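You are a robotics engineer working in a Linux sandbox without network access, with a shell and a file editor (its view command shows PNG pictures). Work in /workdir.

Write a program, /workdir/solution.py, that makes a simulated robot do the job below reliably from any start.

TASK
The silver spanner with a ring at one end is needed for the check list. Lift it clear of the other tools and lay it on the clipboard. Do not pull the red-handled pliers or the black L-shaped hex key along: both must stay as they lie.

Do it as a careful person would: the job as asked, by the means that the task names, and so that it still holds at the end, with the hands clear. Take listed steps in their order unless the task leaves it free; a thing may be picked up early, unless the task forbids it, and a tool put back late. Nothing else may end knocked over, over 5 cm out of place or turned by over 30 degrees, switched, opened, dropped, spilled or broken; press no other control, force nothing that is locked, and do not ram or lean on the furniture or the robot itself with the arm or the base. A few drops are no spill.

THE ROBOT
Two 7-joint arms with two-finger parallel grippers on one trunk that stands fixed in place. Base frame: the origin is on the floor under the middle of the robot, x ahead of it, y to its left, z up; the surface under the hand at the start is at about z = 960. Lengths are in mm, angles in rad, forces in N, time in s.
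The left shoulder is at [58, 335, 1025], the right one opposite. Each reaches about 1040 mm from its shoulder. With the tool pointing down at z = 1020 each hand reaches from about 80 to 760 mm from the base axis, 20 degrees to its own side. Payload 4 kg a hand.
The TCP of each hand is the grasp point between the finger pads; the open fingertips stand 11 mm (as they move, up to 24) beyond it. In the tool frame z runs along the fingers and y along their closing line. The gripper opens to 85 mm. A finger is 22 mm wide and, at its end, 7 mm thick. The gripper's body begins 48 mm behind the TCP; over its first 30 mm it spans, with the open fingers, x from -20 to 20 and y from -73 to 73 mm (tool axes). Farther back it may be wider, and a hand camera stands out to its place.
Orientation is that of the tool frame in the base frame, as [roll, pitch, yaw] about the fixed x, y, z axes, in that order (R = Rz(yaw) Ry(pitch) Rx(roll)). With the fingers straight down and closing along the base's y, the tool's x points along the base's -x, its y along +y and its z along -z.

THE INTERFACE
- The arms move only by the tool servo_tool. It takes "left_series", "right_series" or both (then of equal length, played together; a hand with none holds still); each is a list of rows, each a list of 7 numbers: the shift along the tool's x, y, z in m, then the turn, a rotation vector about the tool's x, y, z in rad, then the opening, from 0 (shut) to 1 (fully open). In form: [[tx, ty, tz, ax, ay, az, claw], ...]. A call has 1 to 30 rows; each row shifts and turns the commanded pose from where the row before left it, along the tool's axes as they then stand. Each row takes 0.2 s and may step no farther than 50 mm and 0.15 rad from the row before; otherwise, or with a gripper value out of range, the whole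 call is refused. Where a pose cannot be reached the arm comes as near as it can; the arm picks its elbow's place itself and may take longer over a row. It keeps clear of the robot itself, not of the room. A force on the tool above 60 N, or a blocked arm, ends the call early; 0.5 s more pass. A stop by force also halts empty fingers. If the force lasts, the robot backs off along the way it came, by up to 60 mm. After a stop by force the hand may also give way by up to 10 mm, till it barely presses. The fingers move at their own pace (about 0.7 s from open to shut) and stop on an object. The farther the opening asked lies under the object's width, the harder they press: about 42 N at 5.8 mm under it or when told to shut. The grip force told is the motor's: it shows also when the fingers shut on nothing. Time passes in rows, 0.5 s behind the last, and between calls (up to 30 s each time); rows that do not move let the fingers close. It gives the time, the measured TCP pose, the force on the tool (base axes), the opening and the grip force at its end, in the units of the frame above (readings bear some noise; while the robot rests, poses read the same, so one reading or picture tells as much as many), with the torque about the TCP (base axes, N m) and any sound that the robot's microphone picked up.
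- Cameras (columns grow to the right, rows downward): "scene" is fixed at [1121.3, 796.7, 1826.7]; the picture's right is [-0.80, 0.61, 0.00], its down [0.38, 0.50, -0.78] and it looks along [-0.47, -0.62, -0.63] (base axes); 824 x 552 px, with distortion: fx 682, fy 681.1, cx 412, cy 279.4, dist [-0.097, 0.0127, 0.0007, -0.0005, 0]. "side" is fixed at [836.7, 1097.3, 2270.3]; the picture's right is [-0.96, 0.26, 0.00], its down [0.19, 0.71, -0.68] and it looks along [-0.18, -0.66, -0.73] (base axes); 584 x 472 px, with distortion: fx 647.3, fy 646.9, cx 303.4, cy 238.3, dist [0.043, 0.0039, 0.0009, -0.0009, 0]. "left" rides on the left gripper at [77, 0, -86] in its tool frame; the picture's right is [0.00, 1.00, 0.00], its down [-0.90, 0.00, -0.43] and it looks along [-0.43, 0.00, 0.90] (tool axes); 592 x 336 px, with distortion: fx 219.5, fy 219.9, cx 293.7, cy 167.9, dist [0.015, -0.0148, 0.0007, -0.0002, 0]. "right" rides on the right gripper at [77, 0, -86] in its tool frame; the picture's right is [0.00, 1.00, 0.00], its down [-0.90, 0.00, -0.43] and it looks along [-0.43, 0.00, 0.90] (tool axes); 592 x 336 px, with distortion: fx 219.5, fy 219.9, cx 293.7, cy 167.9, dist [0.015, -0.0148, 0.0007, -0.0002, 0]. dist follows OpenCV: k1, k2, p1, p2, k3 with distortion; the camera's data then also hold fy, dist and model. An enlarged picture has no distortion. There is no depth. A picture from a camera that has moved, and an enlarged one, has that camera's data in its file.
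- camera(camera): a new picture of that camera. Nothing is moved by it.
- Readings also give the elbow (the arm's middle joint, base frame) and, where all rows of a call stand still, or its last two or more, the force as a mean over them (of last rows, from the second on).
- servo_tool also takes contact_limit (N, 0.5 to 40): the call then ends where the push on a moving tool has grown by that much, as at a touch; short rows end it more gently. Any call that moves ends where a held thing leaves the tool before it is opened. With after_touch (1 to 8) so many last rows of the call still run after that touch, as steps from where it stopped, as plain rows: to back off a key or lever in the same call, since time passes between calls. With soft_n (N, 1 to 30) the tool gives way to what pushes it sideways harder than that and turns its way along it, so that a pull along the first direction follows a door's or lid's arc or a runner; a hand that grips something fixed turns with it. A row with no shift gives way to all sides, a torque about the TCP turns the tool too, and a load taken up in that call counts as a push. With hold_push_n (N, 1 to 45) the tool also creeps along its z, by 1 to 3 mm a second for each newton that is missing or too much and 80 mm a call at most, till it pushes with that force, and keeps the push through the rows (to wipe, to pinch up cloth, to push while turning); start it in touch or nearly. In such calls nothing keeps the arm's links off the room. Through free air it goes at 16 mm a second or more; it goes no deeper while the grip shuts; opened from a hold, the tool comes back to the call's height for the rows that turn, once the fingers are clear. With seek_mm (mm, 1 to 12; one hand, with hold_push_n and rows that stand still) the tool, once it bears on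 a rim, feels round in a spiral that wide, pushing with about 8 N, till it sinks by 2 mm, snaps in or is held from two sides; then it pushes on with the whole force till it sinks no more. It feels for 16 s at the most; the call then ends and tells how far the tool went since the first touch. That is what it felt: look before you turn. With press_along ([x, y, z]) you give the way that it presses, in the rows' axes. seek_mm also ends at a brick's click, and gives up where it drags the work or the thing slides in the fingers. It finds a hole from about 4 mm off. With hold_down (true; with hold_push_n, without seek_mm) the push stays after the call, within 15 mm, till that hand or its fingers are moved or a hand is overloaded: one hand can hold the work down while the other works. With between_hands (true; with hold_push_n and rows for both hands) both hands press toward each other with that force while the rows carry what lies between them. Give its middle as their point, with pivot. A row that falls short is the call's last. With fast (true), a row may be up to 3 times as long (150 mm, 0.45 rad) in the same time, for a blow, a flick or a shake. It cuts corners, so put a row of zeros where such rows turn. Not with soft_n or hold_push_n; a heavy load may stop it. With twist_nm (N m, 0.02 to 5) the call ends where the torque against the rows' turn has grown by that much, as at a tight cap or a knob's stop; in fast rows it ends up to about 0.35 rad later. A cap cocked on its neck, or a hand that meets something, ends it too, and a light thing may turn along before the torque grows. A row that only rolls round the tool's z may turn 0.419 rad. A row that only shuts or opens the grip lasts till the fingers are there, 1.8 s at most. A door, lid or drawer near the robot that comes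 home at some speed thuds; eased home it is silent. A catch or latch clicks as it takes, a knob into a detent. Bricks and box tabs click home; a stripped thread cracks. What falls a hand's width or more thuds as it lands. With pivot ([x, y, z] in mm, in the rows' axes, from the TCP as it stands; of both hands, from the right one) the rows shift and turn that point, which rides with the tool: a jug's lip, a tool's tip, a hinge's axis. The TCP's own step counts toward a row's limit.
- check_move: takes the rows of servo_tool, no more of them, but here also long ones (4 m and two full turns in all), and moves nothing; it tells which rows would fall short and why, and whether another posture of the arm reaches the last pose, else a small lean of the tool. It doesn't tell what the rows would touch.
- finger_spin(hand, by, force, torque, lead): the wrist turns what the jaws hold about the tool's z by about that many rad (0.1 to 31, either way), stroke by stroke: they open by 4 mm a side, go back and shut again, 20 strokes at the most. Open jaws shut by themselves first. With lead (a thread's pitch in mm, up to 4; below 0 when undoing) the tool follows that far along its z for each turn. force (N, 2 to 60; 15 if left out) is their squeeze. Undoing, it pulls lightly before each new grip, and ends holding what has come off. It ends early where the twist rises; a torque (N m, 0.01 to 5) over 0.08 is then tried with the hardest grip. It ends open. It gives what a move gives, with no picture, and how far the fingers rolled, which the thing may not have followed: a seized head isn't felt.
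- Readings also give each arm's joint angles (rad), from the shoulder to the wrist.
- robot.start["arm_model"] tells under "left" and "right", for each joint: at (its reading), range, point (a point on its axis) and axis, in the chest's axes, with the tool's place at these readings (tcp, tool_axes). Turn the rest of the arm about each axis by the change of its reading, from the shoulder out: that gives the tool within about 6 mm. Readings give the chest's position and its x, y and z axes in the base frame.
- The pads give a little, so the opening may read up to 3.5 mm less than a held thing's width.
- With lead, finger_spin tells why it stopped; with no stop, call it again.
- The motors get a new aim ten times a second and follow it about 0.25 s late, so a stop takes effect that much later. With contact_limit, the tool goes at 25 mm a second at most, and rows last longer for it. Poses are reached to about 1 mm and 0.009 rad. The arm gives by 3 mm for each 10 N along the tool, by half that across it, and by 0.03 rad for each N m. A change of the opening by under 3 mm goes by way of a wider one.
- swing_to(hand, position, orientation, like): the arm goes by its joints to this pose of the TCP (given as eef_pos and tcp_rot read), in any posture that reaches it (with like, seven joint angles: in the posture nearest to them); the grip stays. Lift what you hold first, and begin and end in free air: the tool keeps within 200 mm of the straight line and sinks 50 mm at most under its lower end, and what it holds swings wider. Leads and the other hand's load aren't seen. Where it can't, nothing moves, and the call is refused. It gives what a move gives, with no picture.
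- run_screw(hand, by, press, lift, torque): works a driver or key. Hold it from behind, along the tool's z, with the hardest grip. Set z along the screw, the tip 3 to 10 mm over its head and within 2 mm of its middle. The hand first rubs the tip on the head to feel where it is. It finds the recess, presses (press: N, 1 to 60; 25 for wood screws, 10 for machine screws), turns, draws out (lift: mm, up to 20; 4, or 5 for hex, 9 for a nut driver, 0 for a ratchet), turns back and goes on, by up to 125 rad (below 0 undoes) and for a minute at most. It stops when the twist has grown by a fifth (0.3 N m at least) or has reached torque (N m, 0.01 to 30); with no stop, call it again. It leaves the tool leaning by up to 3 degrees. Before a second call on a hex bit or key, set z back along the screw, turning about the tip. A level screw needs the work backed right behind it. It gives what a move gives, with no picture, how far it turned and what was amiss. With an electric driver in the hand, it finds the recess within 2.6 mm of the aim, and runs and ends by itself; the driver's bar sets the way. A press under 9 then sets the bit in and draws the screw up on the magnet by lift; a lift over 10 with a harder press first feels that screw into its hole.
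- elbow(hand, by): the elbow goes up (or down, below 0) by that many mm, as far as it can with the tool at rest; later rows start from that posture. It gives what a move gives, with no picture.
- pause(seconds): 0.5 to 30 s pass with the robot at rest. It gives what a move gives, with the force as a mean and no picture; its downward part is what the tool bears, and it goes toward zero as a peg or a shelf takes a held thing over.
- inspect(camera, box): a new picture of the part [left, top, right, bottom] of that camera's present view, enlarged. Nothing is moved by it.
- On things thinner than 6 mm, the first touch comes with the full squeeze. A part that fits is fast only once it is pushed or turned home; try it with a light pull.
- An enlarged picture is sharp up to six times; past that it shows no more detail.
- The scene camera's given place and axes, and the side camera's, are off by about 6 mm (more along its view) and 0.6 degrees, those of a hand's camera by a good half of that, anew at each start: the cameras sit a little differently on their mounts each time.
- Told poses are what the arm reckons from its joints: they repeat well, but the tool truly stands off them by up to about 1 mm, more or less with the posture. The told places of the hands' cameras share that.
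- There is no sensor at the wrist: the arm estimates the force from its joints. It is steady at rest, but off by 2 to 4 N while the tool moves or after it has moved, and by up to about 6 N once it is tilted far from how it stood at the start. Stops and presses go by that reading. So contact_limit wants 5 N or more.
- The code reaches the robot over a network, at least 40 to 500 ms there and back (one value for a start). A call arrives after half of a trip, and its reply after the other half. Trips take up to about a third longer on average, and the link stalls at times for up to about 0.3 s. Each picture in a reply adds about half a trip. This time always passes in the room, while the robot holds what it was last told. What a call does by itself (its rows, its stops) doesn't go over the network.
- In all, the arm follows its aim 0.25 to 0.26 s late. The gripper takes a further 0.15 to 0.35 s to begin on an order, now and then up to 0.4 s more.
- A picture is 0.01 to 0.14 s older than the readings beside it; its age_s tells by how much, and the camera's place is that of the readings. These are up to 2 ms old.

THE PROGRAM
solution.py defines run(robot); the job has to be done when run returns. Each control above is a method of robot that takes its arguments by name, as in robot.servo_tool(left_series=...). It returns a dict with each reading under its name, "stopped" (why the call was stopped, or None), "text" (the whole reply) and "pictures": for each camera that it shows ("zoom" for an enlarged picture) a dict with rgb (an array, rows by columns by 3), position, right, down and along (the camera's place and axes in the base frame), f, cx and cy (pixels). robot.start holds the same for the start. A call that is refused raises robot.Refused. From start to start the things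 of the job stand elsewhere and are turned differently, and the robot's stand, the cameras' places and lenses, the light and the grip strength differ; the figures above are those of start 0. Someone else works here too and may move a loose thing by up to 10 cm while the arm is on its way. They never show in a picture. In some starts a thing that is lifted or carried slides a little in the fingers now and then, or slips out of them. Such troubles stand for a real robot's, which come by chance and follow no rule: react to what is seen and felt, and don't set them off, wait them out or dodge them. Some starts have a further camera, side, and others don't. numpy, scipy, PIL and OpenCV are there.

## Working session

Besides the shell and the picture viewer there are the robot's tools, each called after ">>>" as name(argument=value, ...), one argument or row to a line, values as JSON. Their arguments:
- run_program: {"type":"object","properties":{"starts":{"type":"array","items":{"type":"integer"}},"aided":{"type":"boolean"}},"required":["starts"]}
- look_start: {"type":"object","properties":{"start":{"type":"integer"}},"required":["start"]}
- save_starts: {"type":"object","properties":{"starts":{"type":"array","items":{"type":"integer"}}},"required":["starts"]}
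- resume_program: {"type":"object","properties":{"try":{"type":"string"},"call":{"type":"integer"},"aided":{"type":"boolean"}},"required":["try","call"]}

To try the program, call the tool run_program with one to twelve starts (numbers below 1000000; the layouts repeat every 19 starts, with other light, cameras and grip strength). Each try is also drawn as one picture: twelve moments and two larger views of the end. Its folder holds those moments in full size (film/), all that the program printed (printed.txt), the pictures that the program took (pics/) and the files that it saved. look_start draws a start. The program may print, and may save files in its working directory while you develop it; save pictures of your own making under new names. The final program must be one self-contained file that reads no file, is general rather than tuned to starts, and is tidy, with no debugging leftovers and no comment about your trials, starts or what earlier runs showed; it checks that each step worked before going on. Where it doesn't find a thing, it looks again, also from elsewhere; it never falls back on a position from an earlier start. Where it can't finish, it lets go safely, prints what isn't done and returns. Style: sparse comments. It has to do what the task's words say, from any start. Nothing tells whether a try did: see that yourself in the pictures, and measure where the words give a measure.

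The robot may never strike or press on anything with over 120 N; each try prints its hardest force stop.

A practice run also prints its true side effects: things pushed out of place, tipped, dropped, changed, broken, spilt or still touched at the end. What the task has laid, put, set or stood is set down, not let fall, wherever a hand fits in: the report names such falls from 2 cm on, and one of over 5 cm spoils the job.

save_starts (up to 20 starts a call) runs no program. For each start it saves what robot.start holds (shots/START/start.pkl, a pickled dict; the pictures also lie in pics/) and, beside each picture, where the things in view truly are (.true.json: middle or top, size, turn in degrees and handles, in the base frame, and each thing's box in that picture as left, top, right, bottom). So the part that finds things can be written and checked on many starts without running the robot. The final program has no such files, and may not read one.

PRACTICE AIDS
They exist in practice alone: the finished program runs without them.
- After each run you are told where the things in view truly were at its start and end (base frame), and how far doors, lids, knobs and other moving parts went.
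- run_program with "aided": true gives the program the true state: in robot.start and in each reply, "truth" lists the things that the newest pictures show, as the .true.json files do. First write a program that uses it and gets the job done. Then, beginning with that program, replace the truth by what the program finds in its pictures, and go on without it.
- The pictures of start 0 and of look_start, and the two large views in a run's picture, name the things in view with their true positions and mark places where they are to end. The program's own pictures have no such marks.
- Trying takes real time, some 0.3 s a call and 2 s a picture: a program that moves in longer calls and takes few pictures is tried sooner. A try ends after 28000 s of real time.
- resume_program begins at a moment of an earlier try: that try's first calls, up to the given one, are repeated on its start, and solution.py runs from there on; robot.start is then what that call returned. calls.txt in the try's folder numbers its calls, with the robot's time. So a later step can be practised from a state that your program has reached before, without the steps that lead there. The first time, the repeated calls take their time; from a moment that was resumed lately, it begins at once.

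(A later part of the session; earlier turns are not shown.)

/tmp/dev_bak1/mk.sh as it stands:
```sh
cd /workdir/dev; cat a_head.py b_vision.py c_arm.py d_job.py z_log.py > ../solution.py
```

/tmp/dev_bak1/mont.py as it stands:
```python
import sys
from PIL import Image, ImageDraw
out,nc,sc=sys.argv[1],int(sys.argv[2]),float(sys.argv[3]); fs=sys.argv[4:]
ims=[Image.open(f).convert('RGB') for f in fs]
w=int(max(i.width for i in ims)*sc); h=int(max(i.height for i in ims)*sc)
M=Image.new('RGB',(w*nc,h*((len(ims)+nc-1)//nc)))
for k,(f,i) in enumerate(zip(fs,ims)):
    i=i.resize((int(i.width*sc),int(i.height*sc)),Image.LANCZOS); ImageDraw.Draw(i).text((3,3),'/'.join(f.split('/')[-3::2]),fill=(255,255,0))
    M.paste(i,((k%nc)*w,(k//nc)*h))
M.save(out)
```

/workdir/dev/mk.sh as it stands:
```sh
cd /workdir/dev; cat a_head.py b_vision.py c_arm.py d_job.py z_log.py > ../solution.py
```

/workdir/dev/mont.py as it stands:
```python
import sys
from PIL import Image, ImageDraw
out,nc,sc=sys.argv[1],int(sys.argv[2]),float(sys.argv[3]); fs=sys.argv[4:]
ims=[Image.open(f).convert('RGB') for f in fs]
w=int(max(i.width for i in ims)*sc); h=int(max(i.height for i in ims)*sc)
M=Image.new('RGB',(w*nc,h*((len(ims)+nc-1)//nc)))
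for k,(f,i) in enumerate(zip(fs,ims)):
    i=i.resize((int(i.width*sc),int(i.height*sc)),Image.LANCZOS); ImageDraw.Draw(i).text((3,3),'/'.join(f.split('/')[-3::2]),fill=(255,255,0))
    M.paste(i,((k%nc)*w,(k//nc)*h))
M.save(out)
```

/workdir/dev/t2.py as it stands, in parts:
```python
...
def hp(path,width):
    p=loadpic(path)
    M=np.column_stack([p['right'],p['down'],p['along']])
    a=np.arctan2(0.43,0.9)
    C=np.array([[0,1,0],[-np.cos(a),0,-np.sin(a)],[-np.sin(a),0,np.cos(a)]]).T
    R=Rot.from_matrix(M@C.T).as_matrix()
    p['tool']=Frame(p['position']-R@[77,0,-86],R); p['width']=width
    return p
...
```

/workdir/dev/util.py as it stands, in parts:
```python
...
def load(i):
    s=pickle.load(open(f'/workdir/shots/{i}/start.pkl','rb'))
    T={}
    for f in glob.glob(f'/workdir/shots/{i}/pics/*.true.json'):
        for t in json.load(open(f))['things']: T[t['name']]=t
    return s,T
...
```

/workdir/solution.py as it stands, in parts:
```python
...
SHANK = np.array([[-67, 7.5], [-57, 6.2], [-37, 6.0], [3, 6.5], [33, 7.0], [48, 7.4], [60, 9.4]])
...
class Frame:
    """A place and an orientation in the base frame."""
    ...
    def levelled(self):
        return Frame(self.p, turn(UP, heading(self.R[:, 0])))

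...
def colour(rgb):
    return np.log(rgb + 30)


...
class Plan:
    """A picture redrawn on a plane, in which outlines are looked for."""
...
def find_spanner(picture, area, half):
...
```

```bash
cd /workdir/runs; for s in 21 18 19; do echo "=== $s"; cat 013_start$s/log.txt | sed 's/stopped in row/row/; s/(left hand)://; s/the force on the tool changed by as mu[a-z ]*/TOUCH /' | cut -c1-200 | head -120; done
```

```text
=== 21
cabinet (599.4 103.4 960.0 y44.9 p0.00)
cabinet (600.5 104.9 960.0 y45.3 p0.00)
sheet (730.4 238.2 963.5 y-146.8 p0.00 e0.41 q0.79 s0.69)
fingers 2.5 -0.4 1.5 0.83
guess (488.5 6.8 966.2 y-135.0 p-0.03 e0.55 q0.75 s1.00)
look (486.8 7.7 966.6 y-135.3 p0.01 e0.56 q0.76 s1.00)
plan 1 0 0.52 place 29.0
refit (486.3 8.2 968.5 y-135.2 p0.00 e0.43 q0.79 s0.72)
refit (485.7 8.5 968.5 y-135.0 p0.00 e0.35 q0.75 s0.64)
stop row 20  TOUCH 24 False -0.4 0 2.2
touch True -0.03 0.18 0.52 0 0 0
width 14.4 (487.5 7.6 969.6 y-137.0 p0.00 e0.17 q0.63 s0.40)
held 14.4 (486.1 8.1 1007.9 y-134.8 p0.00) (487.7 7.6 1008.8 y-136.1 p0.01 e0.20 q0.71 s0.39) (487.3 8.0 1005.6 y-136.0 p0.07 e0.19 q0.71 s0.37)
lay 730.59 203.69 970.72 -1.57 0 0.52
stop row 8  the held thing left the tool; the commanded p 30 False -0.3 0.4 -0.2
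look (506.5 23.2 971.0 y-136.6 p-0.02 e0.58 q0.78 s1.00)
look (506.8 25.8 977.4 y-136.4 p-0.03 e0.57 q0.77 s1.00)
plan 1 0 0.61 place 38.0
refit (505.5 25.0 977.4 y-136.7 p-0.03 e0.38 q0.79 s0.65)
refit (505.4 25.2 977.4 y-136.2 p-0.03 e0.31 q0.73 s0.58)
stop row 21  TOUCH 24 True -0.4 1.6 1.3
touch True 1.04 0.74 -1.61 0 0 0
width 14.8 (507.6 23.5 977.0 y-137.5 p-0.03 e0.13 q0.56 s0.36)
look (507.4 24.8 977.3 y-136.2 p-0.03 e0.59 q0.79 s1.00)
plan 1 0 0.61 place 38.0
refit (505.6 23.7 977.2 y-136.6 p-0.03 e0.37 q0.78 s0.65)
refit (505.5 24.5 977.2 y-135.9 p-0.03 e0.31 q0.74 s0.58)
stop row 22  TOUCH 25 True 0.6 1.8 1.4
touch True 0.13 0.45 -1.27 0 0 -0
width 14.8 (506.7 22.7 976.6 y-137.4 p-0.03 e0.13 q0.56 s0.36)
look (507.2 24.3 976.6 y-136.8 p-0.03 e0.57 q0.77 s1.00)
look (507.3 24.3 977.5 y-136.8 p-0.02 e0.56 q0.76 s1.00)
plan 1 0 0.61 place 38.0
refit (505.2 23.7 977.4 y-136.8 p-0.02 e0.38 q0.78 s0.65)
refit (505.4 24.2 977.5 y-136.4 p-0.02 e0.32 q0.74 s0.58)
stop row 23  TOUCH 25 True -0.5 -0.1 1
touch True 0.27 -0.13 -1.75 0.01 -0 0
width 14.8 (506.7 22.8 976.8 y-137.5 p-0.03 e0.12 q0.55 s0.35)
held 14.8 (505.5 24.5 1016.7 y-136.4 p-0.02) (507.0 23.0 1015.6 y-137.0 p-0.03 e0.16 q0.64 s0.35) (506.8 22.8 1015.7 y-136.8 p-0.05 e0.16 q0.64 s0.35)
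lay 729.52 194.02 970.02 -1.59 0 0.63
stop row 9  the held thing left the tool; the commanded p 28 False -0.4 0.7 0
look (528.6 36.8 970.8 y-135.8 p-0.03 e0.62 q0.82 s1.00)
look (529.7 39.8 977.3 y-135.7 p-0.02 e0.55 q0.75 s1.00)
plan 1 0 0.61 place -10.0
refit (529.5 39.5 977.3 y-136.4 p-0.02 e0.59 q0.79 s1.00)
refit (529.2 40.1 977.3 y-135.6 p-0.02 e0.44 q0.76 s0.79)
stop row 17  TOUCH 24 False 0.8 1.1 1.6
touch True 0.17 -0.02 4.37 -0 0 0
stop row 10  TOUCH 18 False -0.4 -0.3 2.2
touch True 0.36 0.09 4.37 0 0 0
look (529.5 39.7 976.8 y-135.7 p-0.03 e0.55 q0.75 s1.00)
plan 1 0 0.61 place -2.0
refit (529.4 39.3 976.8 y-136.1 p-0.03 e0.54 q0.78 s0.93)
refit (528.9 39.6 976.8 y-135.3 p-0.03 e0.41 q0.77 s0.72)
stop row 15  TOUCH 25 False -0.7 1.9 1.1
touch True -0.03 -0.08 5.25 0 0 0
stop row 9  TOUCH 18 False 0.6 1.3 2.2
touch True -0.03 -0.08 5.25 0 0 0
look (529.3 39.4 977.1 y-135.6 p-0.03 e0.55 q0.75 s1.00)
plan 1 0 0.61 place -19.0
refit (529.5 38.9 977.1 y-136.2 p-0.03 e0.58 q0.78 s1.00)
refit (529.6 39.5 977.1 y-135.8 p-0.03 e0.48 q0.74 s0.89)
stop row 17  TOUCH 25 False -1.1 1.2 2.2
touch True 0.52 -0.2 3.93 0 0.01 0
stop row 12  TOUCH 19 False -1.9 1.1 0.1
touch True 0.28 0.36 4.07 0 -0 -0
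look (529.6 39.4 976.8 y-135.6 p-0.02 e0.57 q0.77 s1.00)
plan 1 0 0.61 place 38.0
refit (527.7 38.6 976.7 y-135.7 p-0.02 e0.37 q0.77 s0.65)
refit (528.1 39.3 976.7 y-135.4 p-0.02 e0.31 q0.73 s0.58)
stop row 15  TOUCH 25 False 0 1.6 2.3
touch True 0.75 0.5 6.99 -0 0 -0
stop row 7  TOUCH 17 False -0.3 1.2 0.5
touch True -0.46 0.05 6.88 -0 -0 0
look (530.0 39.2 976.9 y-135.5 p-0.02 e0.55 q0.75 s1.00)
plan 1 0 0.61 place 7.0
refit (529.0 38.7 976.9 y-135.9 p-0.02 e0.47 q0.77 s0.82)
refit (528.7 39.4 976.9 y-135.2 p-0.02 e0.38 q0.75 s0.69)
stop row 16  TOUCH 25 False -0.9 1.4 2.2
touch True -0.1 -0.36 5.34 0 -0 -0
stop row 10  TOUCH 18 False -0.6 0 0.6
touch True 0.26 0.26 5.65 0.01 0 0
look (529.6 39.1 977.9 y-135.3 p-0.04 e0.56 q0.76 s1.00)
plan 1 0 0.61 place 31.0
refit (527.9 38.5 977.9 y-135.5 p-0.04 e0.38 q0.76 s0.67)
refit (527.5 39.3 977.9 y-134.7 p-0.04 e0.31 q0.72 s0.60)
stop row 16  TOUCH 25 False -0.1 -0.6 0.5
touch True 0.19 0.11 6.1 -0 0 0
stop row 7  TOUCH 17 False 0.2 0 0.6
touch True 0.13 0.28 6.14 -0 -0 0
=== 18
cabinet (602.5 105.3 960.0 y44.6 p0.00)
cabinet (603.4 106.0 960.0 y44.7 p0.00)
sheet (703.6 241.5 963.5 y134.7 p0.00 e0.49 q0.69 s1.00)
fingers 0.9 1.7 0.5 0.63
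guess (373.5 3.6 970.8 y-135.7 p-0.01 e0.56 q0.76 s1.00)
look (375.3 8.5 976.2 y-135.9 p0.02 e0.52 q0.72 s1.00)
plan 1 0 0 place 31.0
refit (376.1 9.4 968.5 y-135.9 p0.00 e0.62 q0.82 s1.00)
refit (376.3 9.7 968.5 y-136.1 p0.00 e0.56 q0.76 s1.00)
stop row 21  TOUCH 24 False -0.2 1.7 0.6
touch True 0.53 -0.14 0.3 0 0 -0
width 14.8 (374.9 8.8 969.0 y-135.4 p0.02 e0.33 q0.81 s0.53)
held 14.8 (376.5 9.5 1008.1 y-136.1 p-0.00) (375.2 8.6 1008.1 y-135.8 p0.02 e0.30 q0.76 s0.54) (374.6 8.2 1009.6 y-135.8 p0.03 e0.30 q0.76 s0.54)
lay 666.17 237.14 965.2 -2.63 0.03 -0
stop row 1  the held thing left the tool; the commanded p 34 False -0.1 0.7 0.9
look (398.4 29.6 975.7 y-136.0 p-0.01 e0.47 q0.67 s1.00)
plan 1 0 0 place 38.0
refit (396.6 28.2 975.7 y-135.9 p-0.01 e0.52 q0.72 s1.00)
refit (396.5 27.7 975.7 y-136.2 p-0.01 e0.52 q0.72 s1.00)
stop row 21  TOUCH 24 False 0 1.4 -0.2
touch True -0.18 0.58 0.38 0 0.01 -0
width 14.8 (395.4 28.4 976.4 y-135.8 p-0.00 e0.29 q0.84 s0.45)
held 14.8 (395.8 28.6 1014.0 y-136.2 p-0.01) (396.5 28.0 1013.7 y-136.6 p-0.02 e0.29 q0.80 s0.48) (396.0 27.6 1011.2 y-136.8 p0.04 e0.29 q0.69 s0.59)
lay 659.92 233.84 966.38 -2.64 0.03 0.01
held 14.8 (692.4 253.3 1007.3 y-151.0 p0.00) (691.9 253.4 1007.9 y-150.7 p-0.00 e0.25 q0.76 s0.45) (691.8 253.0 1004.1 y-150.8 p0.06 e0.26 q0.68 s0.55)
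sheet (695.1 237.4 963.5 y134.7 p0.00 e0.55 q0.75 s1.00)
stop row 17  TOUCH 38 False 0.9 1.2 0.7
down True -0.47 -0.23 5.44 0 -0 0 14.8
look (693.3 252.4 970.2 y-150.6 p-0.01 e0.51 q0.71 s1.00)
check (693.0 235.2 963.5 y134.7 p0.00 e0.37 q0.81 s0.61)
=== 19
cabinet (601.9 109.6 960.0 y45.0 p0.00)
cabinet (600.7 106.6 960.0 y45.1 p0.00)
sheet (666.0 158.1 963.5 y47.5 p0.00 e0.40 q0.79 s0.68)
fingers 1.4 -4.1 0.9 0.78
guess (473.0 19.6 971.5 y-135.5 p-0.02 e0.49 q0.69 s1.00)
look (471.6 22.6 973.8 y-135.6 p0.01 e0.52 q0.72 s1.00)
plan 1 0.02 0.44 place 30.0
refit (472.0 22.7 968.5 y-135.6 p0.00 e0.49 q0.79 s0.84)
refit (471.5 22.5 968.5 y-135.2 p0.00 e0.38 q0.77 s0.67)
stop row 20  TOUCH 24 False -1.4 2 1.6
touch True 0.48 0.29 0.47 0 0 -0
width 14.4 (472.6 22.3 969.4 y-135.9 p0.01 e0.19 q0.66 s0.42)
held 14.4 (471.1 22.0 1008.2 y-135.2 p-0.00) (472.1 22.1 1009.5 y-135.7 p0.01 e0.21 q0.71 s0.42) (471.9 21.7 1001.9 y-136.0 p0.13 e0.22 q0.72 s0.43)
lay 657.14 125.37 969.47 -1.84 0 0.44
stop row 9  the held thing left the tool; the commanded p 22 False -3.2 0.1 0.3
look (497.4 47.0 971.4 y-137.1 p-0.02 e0.57 q0.77 s1.00)
look (499.3 49.1 976.5 y-137.0 p-0.00 e0.51 q0.71 s1.00)
plan 1 0.02 0.52 place 38.0
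refit (497.6 47.4 976.4 y-137.4 p-0.00 e0.39 q0.75 s0.70)
refit (497.2 47.9 976.4 y-136.8 p-0.00 e0.30 q0.70 s0.60)
stop row 24  TOUCH 25 True -3 1.4 2
touch True -0.21 -0.94 -4.6 -0 0 0
width 15.1 (499.0 45.5 973.6 y-138.0 p-0.01 e0.16 q0.58 s0.42)
held 15.1 (497.3 48.2 1016.3 y-136.6 p-0.00) (498.4 46.4 1012.9 y-137.0 p-0.01 e0.20 q0.68 s0.42) (498.2 46.2 1012.4 y-136.8 p-0.04 e0.21 q0.68 s0.43)
lay 642.83 120.69 969.01 -2.13 0 0.52
stop row 13  the held thing left the tool; the commanded  20 False -1.5 0.7 -1.8
look (559.3 98.0 959.3 y-135.5 p-0.02 e0.40 q0.60 s1.00)
look (558.0 99.2 985.0 y-137.6 p0.17 e0.51 q0.71 s1.00)
plan -1 -0.02 0.52 place -31.0
refit (560.8 100.6 984.5 y-136.2 p0.17 e0.32 q0.65 s0.70)
refit (561.7 100.8 984.3 y-135.6 p0.17 e0.25 q0.61 s0.62)
touch False 0.67 -0.08 -8.76 0 -0.02 0
width 12.8 (560.5 102.3 985.4 y-136.8 p0.16 e0.18 q0.67 s0.39)
held 12.8 (561.0 101.8 1024.5 y-136.1 p0.17) (560.6 103.1 1023.7 y-137.1 p0.17 e0.23 q0.82 s0.38) (559.7 101.6 1018.3 y-136.4 p0.05 e0.24 q0.82 s0.39)
lay 693.27 184.99 970.6 0.78 0 0.7
held 12.8 (665.5 158.9 1019.0 y-135.2 p0.00) (664.6 159.6 1019.6 y-136.1 p-0.01 e0.12 q0.52 s0.38) (662.0 157.4 1014.0 y-135.5 p-0.21 e0.15 q0.58 s0.39)
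sheet (664.6 161.7 963.5 y47.8 p0.00 e0.42 q0.62 s1.00)
stop row 21  TOUCH 40 False -2.8 1.1 0.8
down True 0.3 -0.75 0.02 -0 -0.01 -0 12.8
look (667.3 158.2 968.5 y-135.3 p-0.01 e0.43 q0.63 s1.00)
check (670.5 160.6 963.5 y-133.4 p0.00 e0.45 q0.79 s0.76)
```

View /workdir/runs/013_start21/film.png

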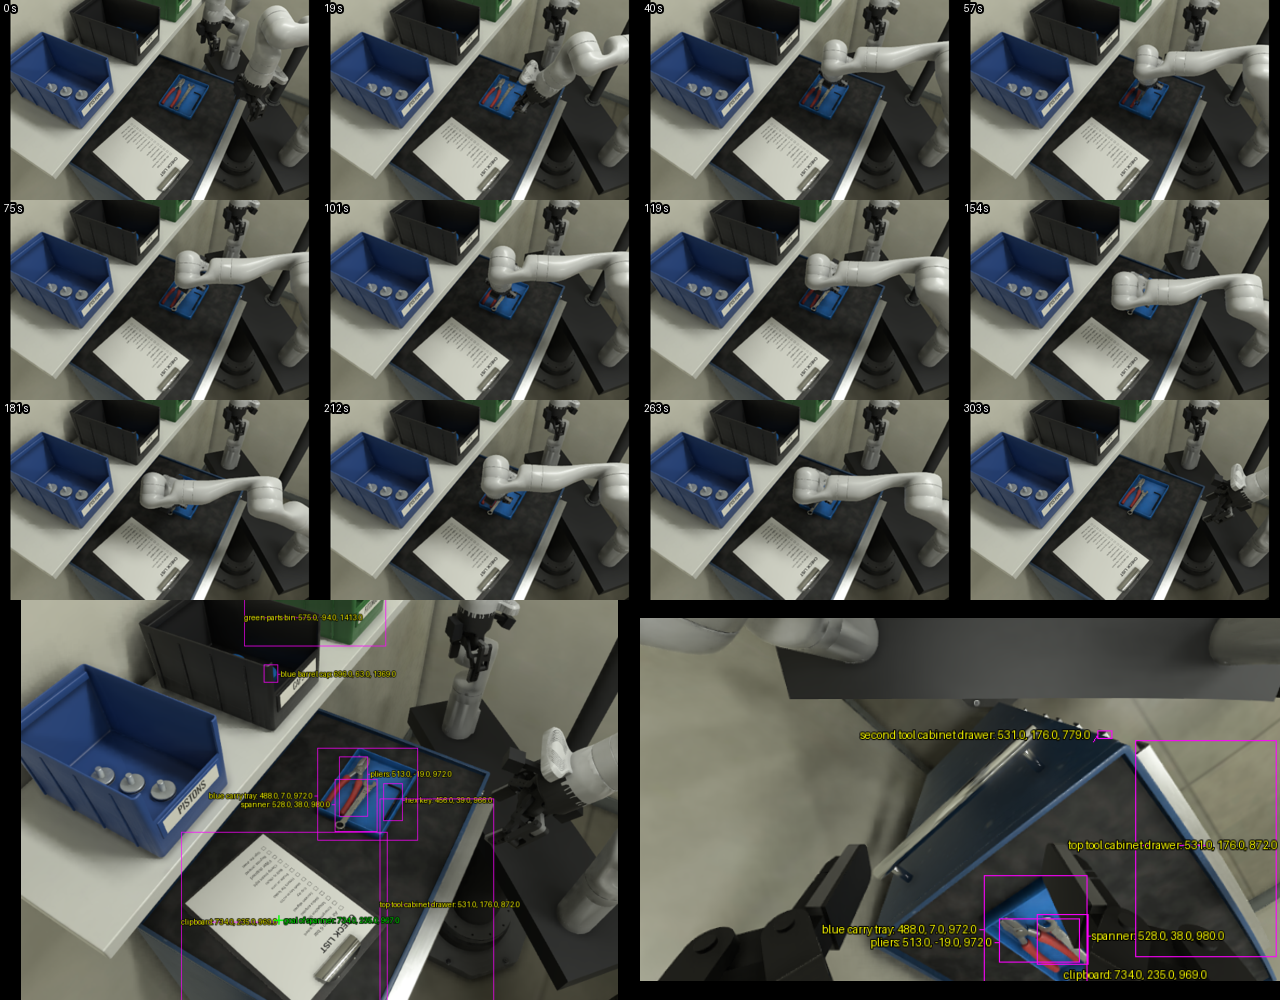

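```bash
cd /workdir/runs/013_start21 && sed -n 22,48p calls.txt | tr '\n' ';'; ls pics | tr '\n' ' '; L=$(ls pics/*_left.png); python3 ../../dev/mont.py /tmp/m.png 3 0.9 $(echo "$L" | sed -n '9,12p;15p;27,30p')
```

```text
22 39.8 s servo_tool;23 40.9 s pause;24 41.1 s camera;25 43.0 s servo_tool;26 44.2 s pause;27 44.3 s camera;28 45.5 s servo_tool;29 50.2 s servo_tool;30 51.1 s servo_tool;31 52.4 s servo_tool;32 53.5 s pause;33 53.7 s camera;34 55.6 s servo_tool;35 56.8 s pause;36 56.9 s camera;37 59.4 s servo_tool;38 60.6 s servo_tool;39 61.7 s servo_tool;40 63.5 s servo_tool;41 64.8 s servo_tool;42 66.0 s pause;43 66.1 s camera;44 68.1 s servo_tool;45 69.3 s pause;46 69.5 s camera;47 72.1 s servo_tool;48 73.3 s servo_tool;000_left.json 000_left.png 000_right.json 000_right.png 000_scene.json 000_scene.png 000_side.json 000_side.png 004_left.json 004_left.png 009_left.json 009_left.png 014_left.json 014_left.png 017_scene.json 017_scene.png 018_side.json 018_side.png 021_left.json 021_left.png 025_left.json 025_left.png 030_left.json 030_left.png 033_left.json 033_left.png 041_left.json 041_left.png 045_left.json 045_left.png 053_left.json 053_left.png 057_left.json 057_left.png 062_left.json 062_left.png 065_left.json 065_left.png 072_left.json 072_left.png 076_left.json 076_left.png 083_left.json 083_left.png 088_left.json 088_left.png 092_left.json 092_left.png 099_left.json 099_left.png 103_left.json 103_left.png 110_left.json 110_left.png 113_left.json 113_left.png 118_left.json 118_left.png 121_left.json 121_left.png 128_left.json 128_left.png 131_left.json 131_left.png 139_left.json 139_left.png 143_left.json 143_left.png 147_left.json 147_left.png 151_left.json 151_left.png 160_left.json 160_left.png 165_left.json 165_left.png 168_left.json 168_left.png 177_left.json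 177_left.png 182_left.json 182_left.png 185_left.json 185_left.png 194_left.json 194_left.png 199_left.json 199_left.png 202_left.json 202_left.png 211_left.json 211_left.png 215_left.json 215_left.png 219_left.json 219_left.png 228_left.json 228_left.png 232_left.json 232_left.png 235_left.json 235_left.png 
```

View /tmp/m.png

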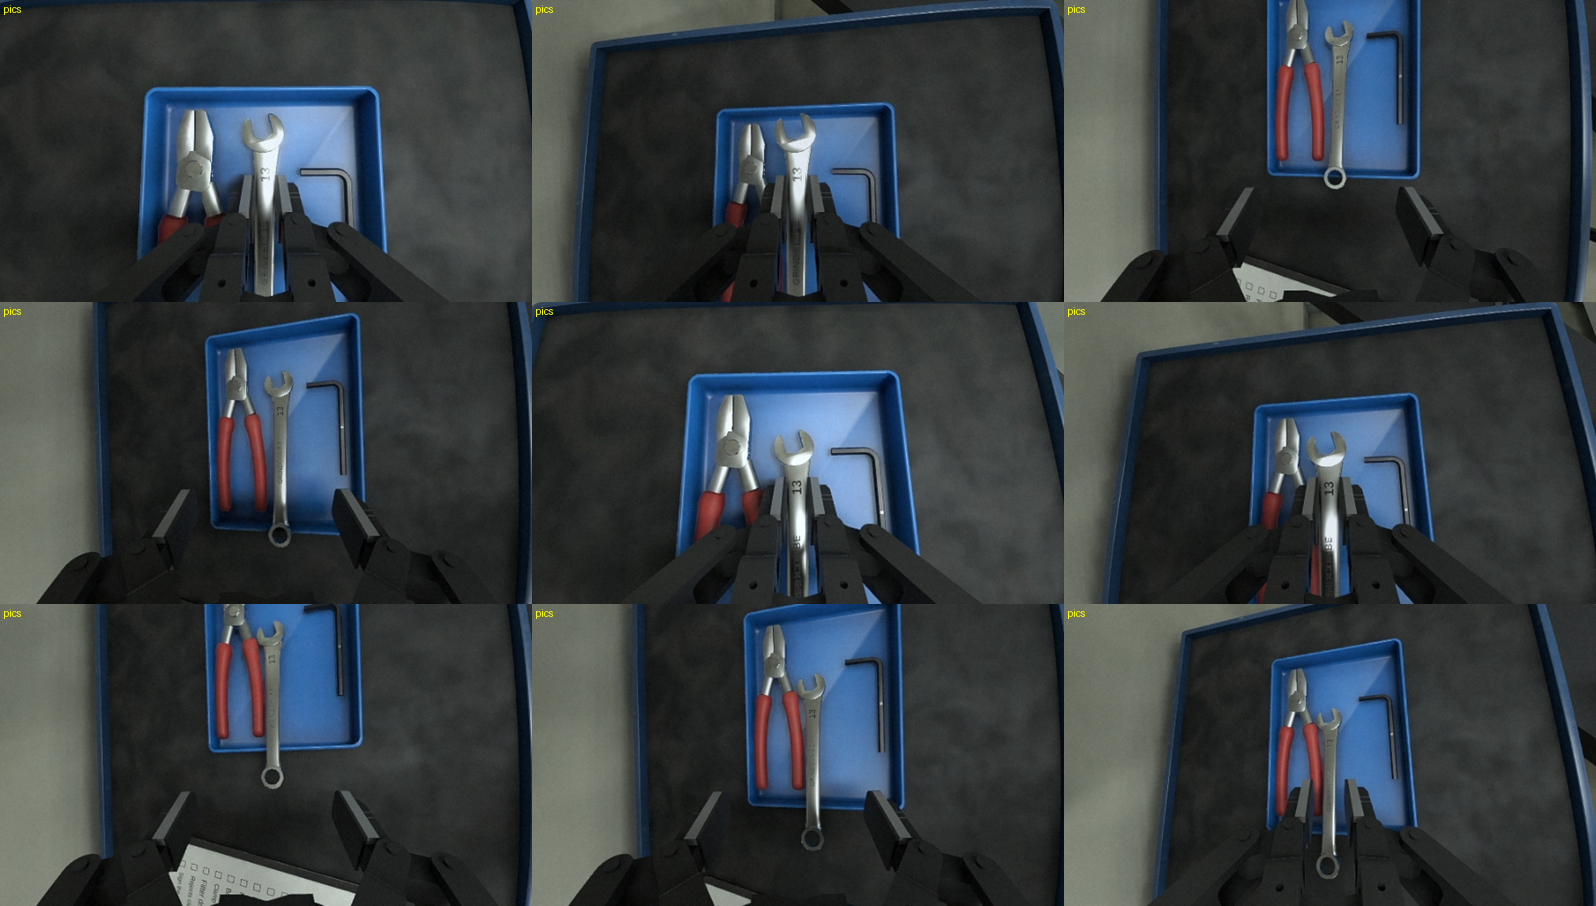

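```bash
cd /workdir && cat shots/2/pics/000_left.true.json | python3 -c "
import json,sys
for t in json.load(sys.stdin)['things']: print({k:v for k,v in t.items() if k!='box'})" | cut -c1-260 | head -8
cat > dev/exp1.py <<'E'

def run(robot):
    import json
    r = robot.start
    def tell(tag):
        p = robot.pause(seconds=0.5)
        c = robot.camera(camera="left")
        t = [x for x in c.get("truth", []) if x["name"] == "spanner"]
        print(tag, p["t"], p["left_eef_pos"], p["left_width"], p["left_finger_force"], p["left_force"], t and (t[0]["centre"], t[0].get("size"), t[0].get("yaw")))
        return p
    for i in range(6):
        p = tell("rest")
        robot.pause(seconds=2)
    R = Rot.from_euler("xyz", p["left_tcp_rot"]).as_matrix()
    d = (np.array([1, 1, 0]) / 2 ** .5 * 0.0125) @ R
    for i in range(8):
        p = robot.servo_tool(left_series=[[*d, 0, 0, 0, 0]] * 2)
        print(p["stopped"], p.get("sound"))
        tell("move")
E
cat dev/a_head.py dev/exp1.py > solution.py
```

```text
{'name': 'spanner', 'centre': [487.0, 8.0, 968.0], 'size': [174.0, 30.0, 9.0], 'yaw': -135.0, 'tilt': 1, 'foot_top_z': [962.0, 973.0], 'handles': [[486.0, 8.0, 968.0]]}
{'name': 'clipboard', 'centre': [734.0, 235.0, 969.0], 'size': [228.0, 320.0, 18.0], 'yaw': 33.0, 'tilt': 0, 'foot_top_z': [960.0, 978.0]}
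{'name': 'pliers', 'centre': [513.0, -19.0, 972.0], 'size': [173.0, 40.0, 16.0], 'yaw': -135.0, 'tilt': 1, 'foot_top_z': [962.0, 981.0], 'handles': [[547.0, 4.0, 971.0]]}
{'name': 'hex key', 'centre': [455.0, 40.0, 966.0], 'size': [95.0, 36.0, 5.0], 'yaw': -135.0, 'tilt': 0, 'foot_top_z': [964.0, 969.0], 'handles': [[451.0, 57.0, 966.0]]}
{'name': 'blue carry tray', 'centre': [488.0, 8.0, 972.0], 'size': [200.0, 150.0, 25.0], 'yaw': -135.0, 'tilt': 0, 'foot_top_z': [960.0, 985.0]}
{'name': 'green parts bin', 'centre': [575.0, -94.0, 1413.0], 'size': [128.0, 200.0, 106.0], 'yaw': -135.0, 'tilt': 0, 'foot_top_z': [1360.0, 1466.0], 'handles': [[506.0, -25.0, 1415.0]]}
{'name': 'top tool cabinet drawer', 'centre': [531.0, 176.0, 872.0], 'handles': [[416.0, 291.0, 912.0]], 'moves': 'slides', 'axis': [-0.71, 0.71, 0.0], 'now': 0.0, 'shut_open': [0.0, 375.0]}
{'name': 'blue barrel cap', 'centre': [734.0, 25.0, 1369.0], 'size': [39.0, 39.0, 11.0], 'yaw': 135.0, 'tilt': 0, 'foot_top_z': [1363.0, 1374.0]}
```

>>> resume_program(
  try="013_start21",
  call=34,
  aided=true,
)

```text
start 21: the program ran to its end; ended at 99 s after 42 calls; force stops 0; side effects: spanner was let fall 3 cm into its place; picture: runs/014_start21/film.png
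truly, at the start (base frame, mm): spanner middle [487.0, 8.0, 968.0], turned -135.0 degrees; clipboard middle [734.0, 235.0, 969.0], turned 33.0 degrees; pliers middle [513.0, -19.0, 972.0], turned -135.0 degrees; hex key middle [455.0, 40.0, 966.0], turned -135.0 degrees; blue carry tray middle [488.0, 8.0, 972.0], turned -135.0 degrees; green parts bin middle [575.0, -94.0, 1413.0], turned -135.0 degrees; top tool cabinet drawer middle [531.0, 176.0, 872.0], slid to 0.0 (shut 0.0, open 375.0); blue barrel cap middle [696.0, 63.0, 1369.0], turned 135.0 degrees; second tool cabinet drawer middle [531.0, 176.0, 779.0], slid to 0.0 (shut 0.0, open 375.0); blue barrel cap middle [734.0, 25.0, 1369.0], turned 135.0 degrees
truly, at the end (base frame, mm): spanner middle [504.0, 24.0, 979.0], turned -135.0 degrees; clipboard middle [734.0, 235.0, 969.0], turned 33.0 degrees; pliers middle [513.0, -19.0, 972.0], turned -135.0 degrees; hex key middle [455.0, 40.0, 966.0], turned -135.0 degrees; blue carry tray middle [488.0, 8.0, 972.0], turned -135.0 degrees; top tool cabinet drawer middle [531.0, 176.0, 872.0], slid to 0.0 (shut 0.0, open 375.0); second tool cabinet drawer middle [531.0, 176.0, 779.0], slid to 0.0 (shut 0.0, open 375.0); third tool cabinet drawer middle [531.0, 176.0, 685.0], slid to 0.0 (shut 0.0, open 375.0); blue barrel cap middle [696.0, 63.0, 1369.0], turned 135.0 degrees; blue barrel cap middle [734.0, 25.0, 1369.0], turned 135.0 degrees; black parts bin middle [730.0, 62.0, 1413.0], turned -135.0 degrees; green parts bin middle [575.0, -94.0, 1413.0], turned -135.0 degrees; silver piston middle [851.0, 238.0, 1373.0], turned 135.0 degrees; fourth tool cabinet drawer middle [531.0, 176.0, 592.0], slid to 0.0 (shut 0.0, open 375.0)
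truly, parts that move: top tool cabinet drawer slides from 0 (shut) to 375 (open) mm: 0 at the start, 0 to 0 on the way, 0 at the end; second tool cabinet drawer slides from 0 (shut) to 375 (open) mm: 0 at the start, 0 to 0 on the way, 0 at the end; third tool cabinet drawer slides from 0 (shut) to 375 (open) mm: 0 at the start, 0 to 0 on the way, 0 at the end; fourth tool cabinet drawer slides from 0 (shut) to 375 (open) mm: 0 at the start, 0 to 0 on the way, 0 at the end
rest 56.8 [468.1, -5.6, 1030.7] 14.4 34.6 [-0.3, 0.7, -1.1] ([488.0, 7.0, 1007.0], [174.0, 30.0, 9.0], -135.0)
rest 60.8 [468.1, -5.6, 1030.8] 14.4 35.0 [-0.3, 0.6, -1.0] ([487.0, 7.0, 1007.0], [174.0, 30.0, 9.0], -135.0)
rest 64.8 [468.1, -5.6, 1030.8] 14.4 34.9 [-0.6, 0.1, -0.6] ([487.0, 7.0, 1007.0], [174.0, 30.0, 9.0], -135.0)
rest 68.8 [468.1, -5.6, 1030.8] 14.4 35.0 [-0.4, 0.0, -0.5] ([487.0, 7.0, 1007.0], [174.0, 30.0, 9.0], -135.0)
rest 72.8 [468.1, -5.6, 1030.8] 14.4 34.6 [-0.2, 0.5, -0.1] ([487.0, 7.0, 1007.0], [174.0, 30.0, 9.0], -135.0)
rest 76.9 [468.1, -5.6, 1030.8] 14.4 34.8 [0.1, 0.5, -0.1] ([487.0, 7.0, 1007.0], [174.0, 30.0, 9.0], -135.0)
None None
move 82.0 [485.3, 12.1, 1030.7] 0.0 26.9 [-0.4, -1.4, 0.7] ([504.0, 24.0, 979.0], [174.0, 30.0, 9.0], -135.0)
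stopped in row 1 (left hand): the held thing left the tool; the commanded pose is now the measured one None
move 84.2 [485.6, 11.7, 1030.9] 0.0 26.5 [-1.3, 1.1, 0.5] ([504.0, 24.0, 979.0], [174.0, 30.0, 9.0], -135.0)
None None
move 86.6 [503.0, 29.6, 1030.8] 0.0 27.4 [-1.0, 0.0, 0.2] ([504.0, 24.0, 979.0], [174.0, 30.0, 9.0], -135.0)
None None
move 89.0 [520.2, 47.5, 1031.3] 0.0 27.1 [-0.3, -0.6, 1.6] ([504.0, 24.0, 979.0], [174.0, 30.0, 9.0], -135.0)
None None
move 91.7 [538.4, 65.0, 1031.3] 0.0 27.2 [-0.9, -0.2, 1.3] ([504.0, 24.0, 979.0], [174.0, 30.0, 9.0], -135.0)
None None
move 94.1 [556.0, 82.1, 1031.2] 0.0 27.5 [0.0, 0.6, -0.3] ([504.0, 24.0, 979.0], [174.0, 30.0, 9.0], -135.0)
None None
move 96.5 [573.6, 100.3, 1031.7] 0.0 26.8 [0.1, -0.3, 0.4] ([504.0, 24.0, 979.0], [174.0, 30.0, 9.0], -135.0)
None None
move 98.8 [591.5, 117.9, 1031.2] 0.0 26.5 [-0.2, 0.3, 1.0] ([504.0, 24.0, 979.0], [174.0, 30.0, 9.0], -135.0)
```

```bash
cd /workdir/dev && sh mk.sh && cat > t14.py <<'E'
from t2 import hp
exec(open('../solution.py').read())
log=lambda *a:None
def costs(picture, spanner):
    plan = Plan(picture, spanner.levelled(), (80, 32), 1)
    dy, dx = np.gradient(cv2.GaussianBlur(colour(plan.rgb), (0, 0), 0.8), axis=(0, 1))
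    x, y = np.arange(-80, 80), np.abs(np.arange(-32, 32))[:, None]
    beside = (y > np.interp(x, *SHANK.T) + 4) * np.clip((29 - y) / 11, 0, 1)
    finger = np.clip((16 - np.abs(np.arange(-16, 17))) / 8, 0, 1)
    out=[]
    for g in (np.hypot(dx,dy),np.abs(dx),np.abs(dy)):
        clutter = np.clip(g.max(axis=-1) / 0.08 - 0.4, 0, 1)
        out.append(np.convolve((clutter * beside).sum(axis=0), finger / finger.sum(), "same")[20:131:5])
    return np.round(out,1), plan.rgb
np.set_printoptions(linewidth=200,suppress=True)
print(np.arange(-60,51,5))
ims=[]
for f,c in (('013_start21/pics/030',(487,8)),('013_start21/pics/065',(507,25)),('013_start21/pics/143',(529,39))):
    p=hp(f'../runs/{f}_left.png',85)
    sp=find_spanner(p,Frame([*c,968]),(150,150)); o,im=costs(p,sp); print(f,np.round(sp.p),sp.R[2]);print(o); ims.append(cv2.resize(im,None,fx=5,fy=5))
cv2.imwrite('/tmp/m.png',np.vstack(ims)[...,::-1])
E
python3 t14.py
```

```text
[-60 -55 -50 -45 -40 -35 -30 -25 -20 -15 -10  -5   0   5  10  15  20  25  30  35  40  45  50]
013_start21/pics/030 [488.  10. 965.] [0.02279449 0.00006455 0.99974017]
[[ 8.6  7.7  7.7  7.8  8.2  8.9  9.3  9.5  9.6  9.6  9.3  9.1  9.2  9.2  9.5 10.1 10.9 11.7 11.9 10.3  7.9  5.3  2.7]
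 [ 1.   0.1  0.   0.1  0.7  1.3  1.5  1.5  1.4  0.8  0.5  0.4  0.4  0.4  0.3  0.2  0.2  0.4  1.6  2.2  2.2  2.2  1.7]
 [ 8.   7.6  7.7  7.8  7.9  8.3  8.6  8.7  8.9  9.   8.8  8.7  8.8  8.9  9.2  9.9 10.7 11.4 11.   9.   6.6  4.   1.6]]
013_start21/pics/065 [507.  26. 968.] [0.00644521 0.00004194 0.99997923]
[[ 0.2  2.3  5.   8.4 11.1 13.1 13.5 13.4 12.7 12.8 12.8 12.6 12.3 12.1 12.1 12.1 12.2 12.3 12.4 12.8 13.6 13.5 11.5]
 [ 0.2  2.2  4.5  6.4  6.8  6.3  4.1  2.   0.3  0.5  1.3  1.6  1.6  1.9  2.   1.7  1.6  1.6  1.3  0.8  1.2  2.7  3.1]
 [ 0.   0.1  0.9  3.2  5.7  8.2 10.6 12.2 12.3 12.4 12.2 11.8 11.5 11.1 10.8 10.7 10.9 11.2 11.7 12.5 13.1 12.1  9.7]]
013_start21/pics/143 [532.  42. 976.] [-0.02015686 -0.00012149  0.99979682]
[[ 2.6  6.3  8.7 12.1 14.  13.  11.3 10.3  8.6  8.3  8.1  8.2  8.4  8.7  9.   9.2  9.3  9.1  8.8  8.4  7.9  7.4  6.8]
 [ 2.4  6.1  8.5 11.9 13.6 11.6  8.4  5.8  2.5  0.8  0.   0.   0.   0.   0.   0.   0.   0.1  0.1  0.1  0.1  0.1  0.1]
 [ 0.1  0.1  0.1  0.2  0.7  1.8  3.4  5.   6.6  7.6  8.   8.2  8.4  8.7  8.9  9.1  9.2  9.   8.7  8.3  7.8  7.3  6.7]][ WARN:0@2.593] global loadsave.cpp:1063 imwrite_ Unsupported depth image for selected encoder is fallbacked to CV_8U.
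```

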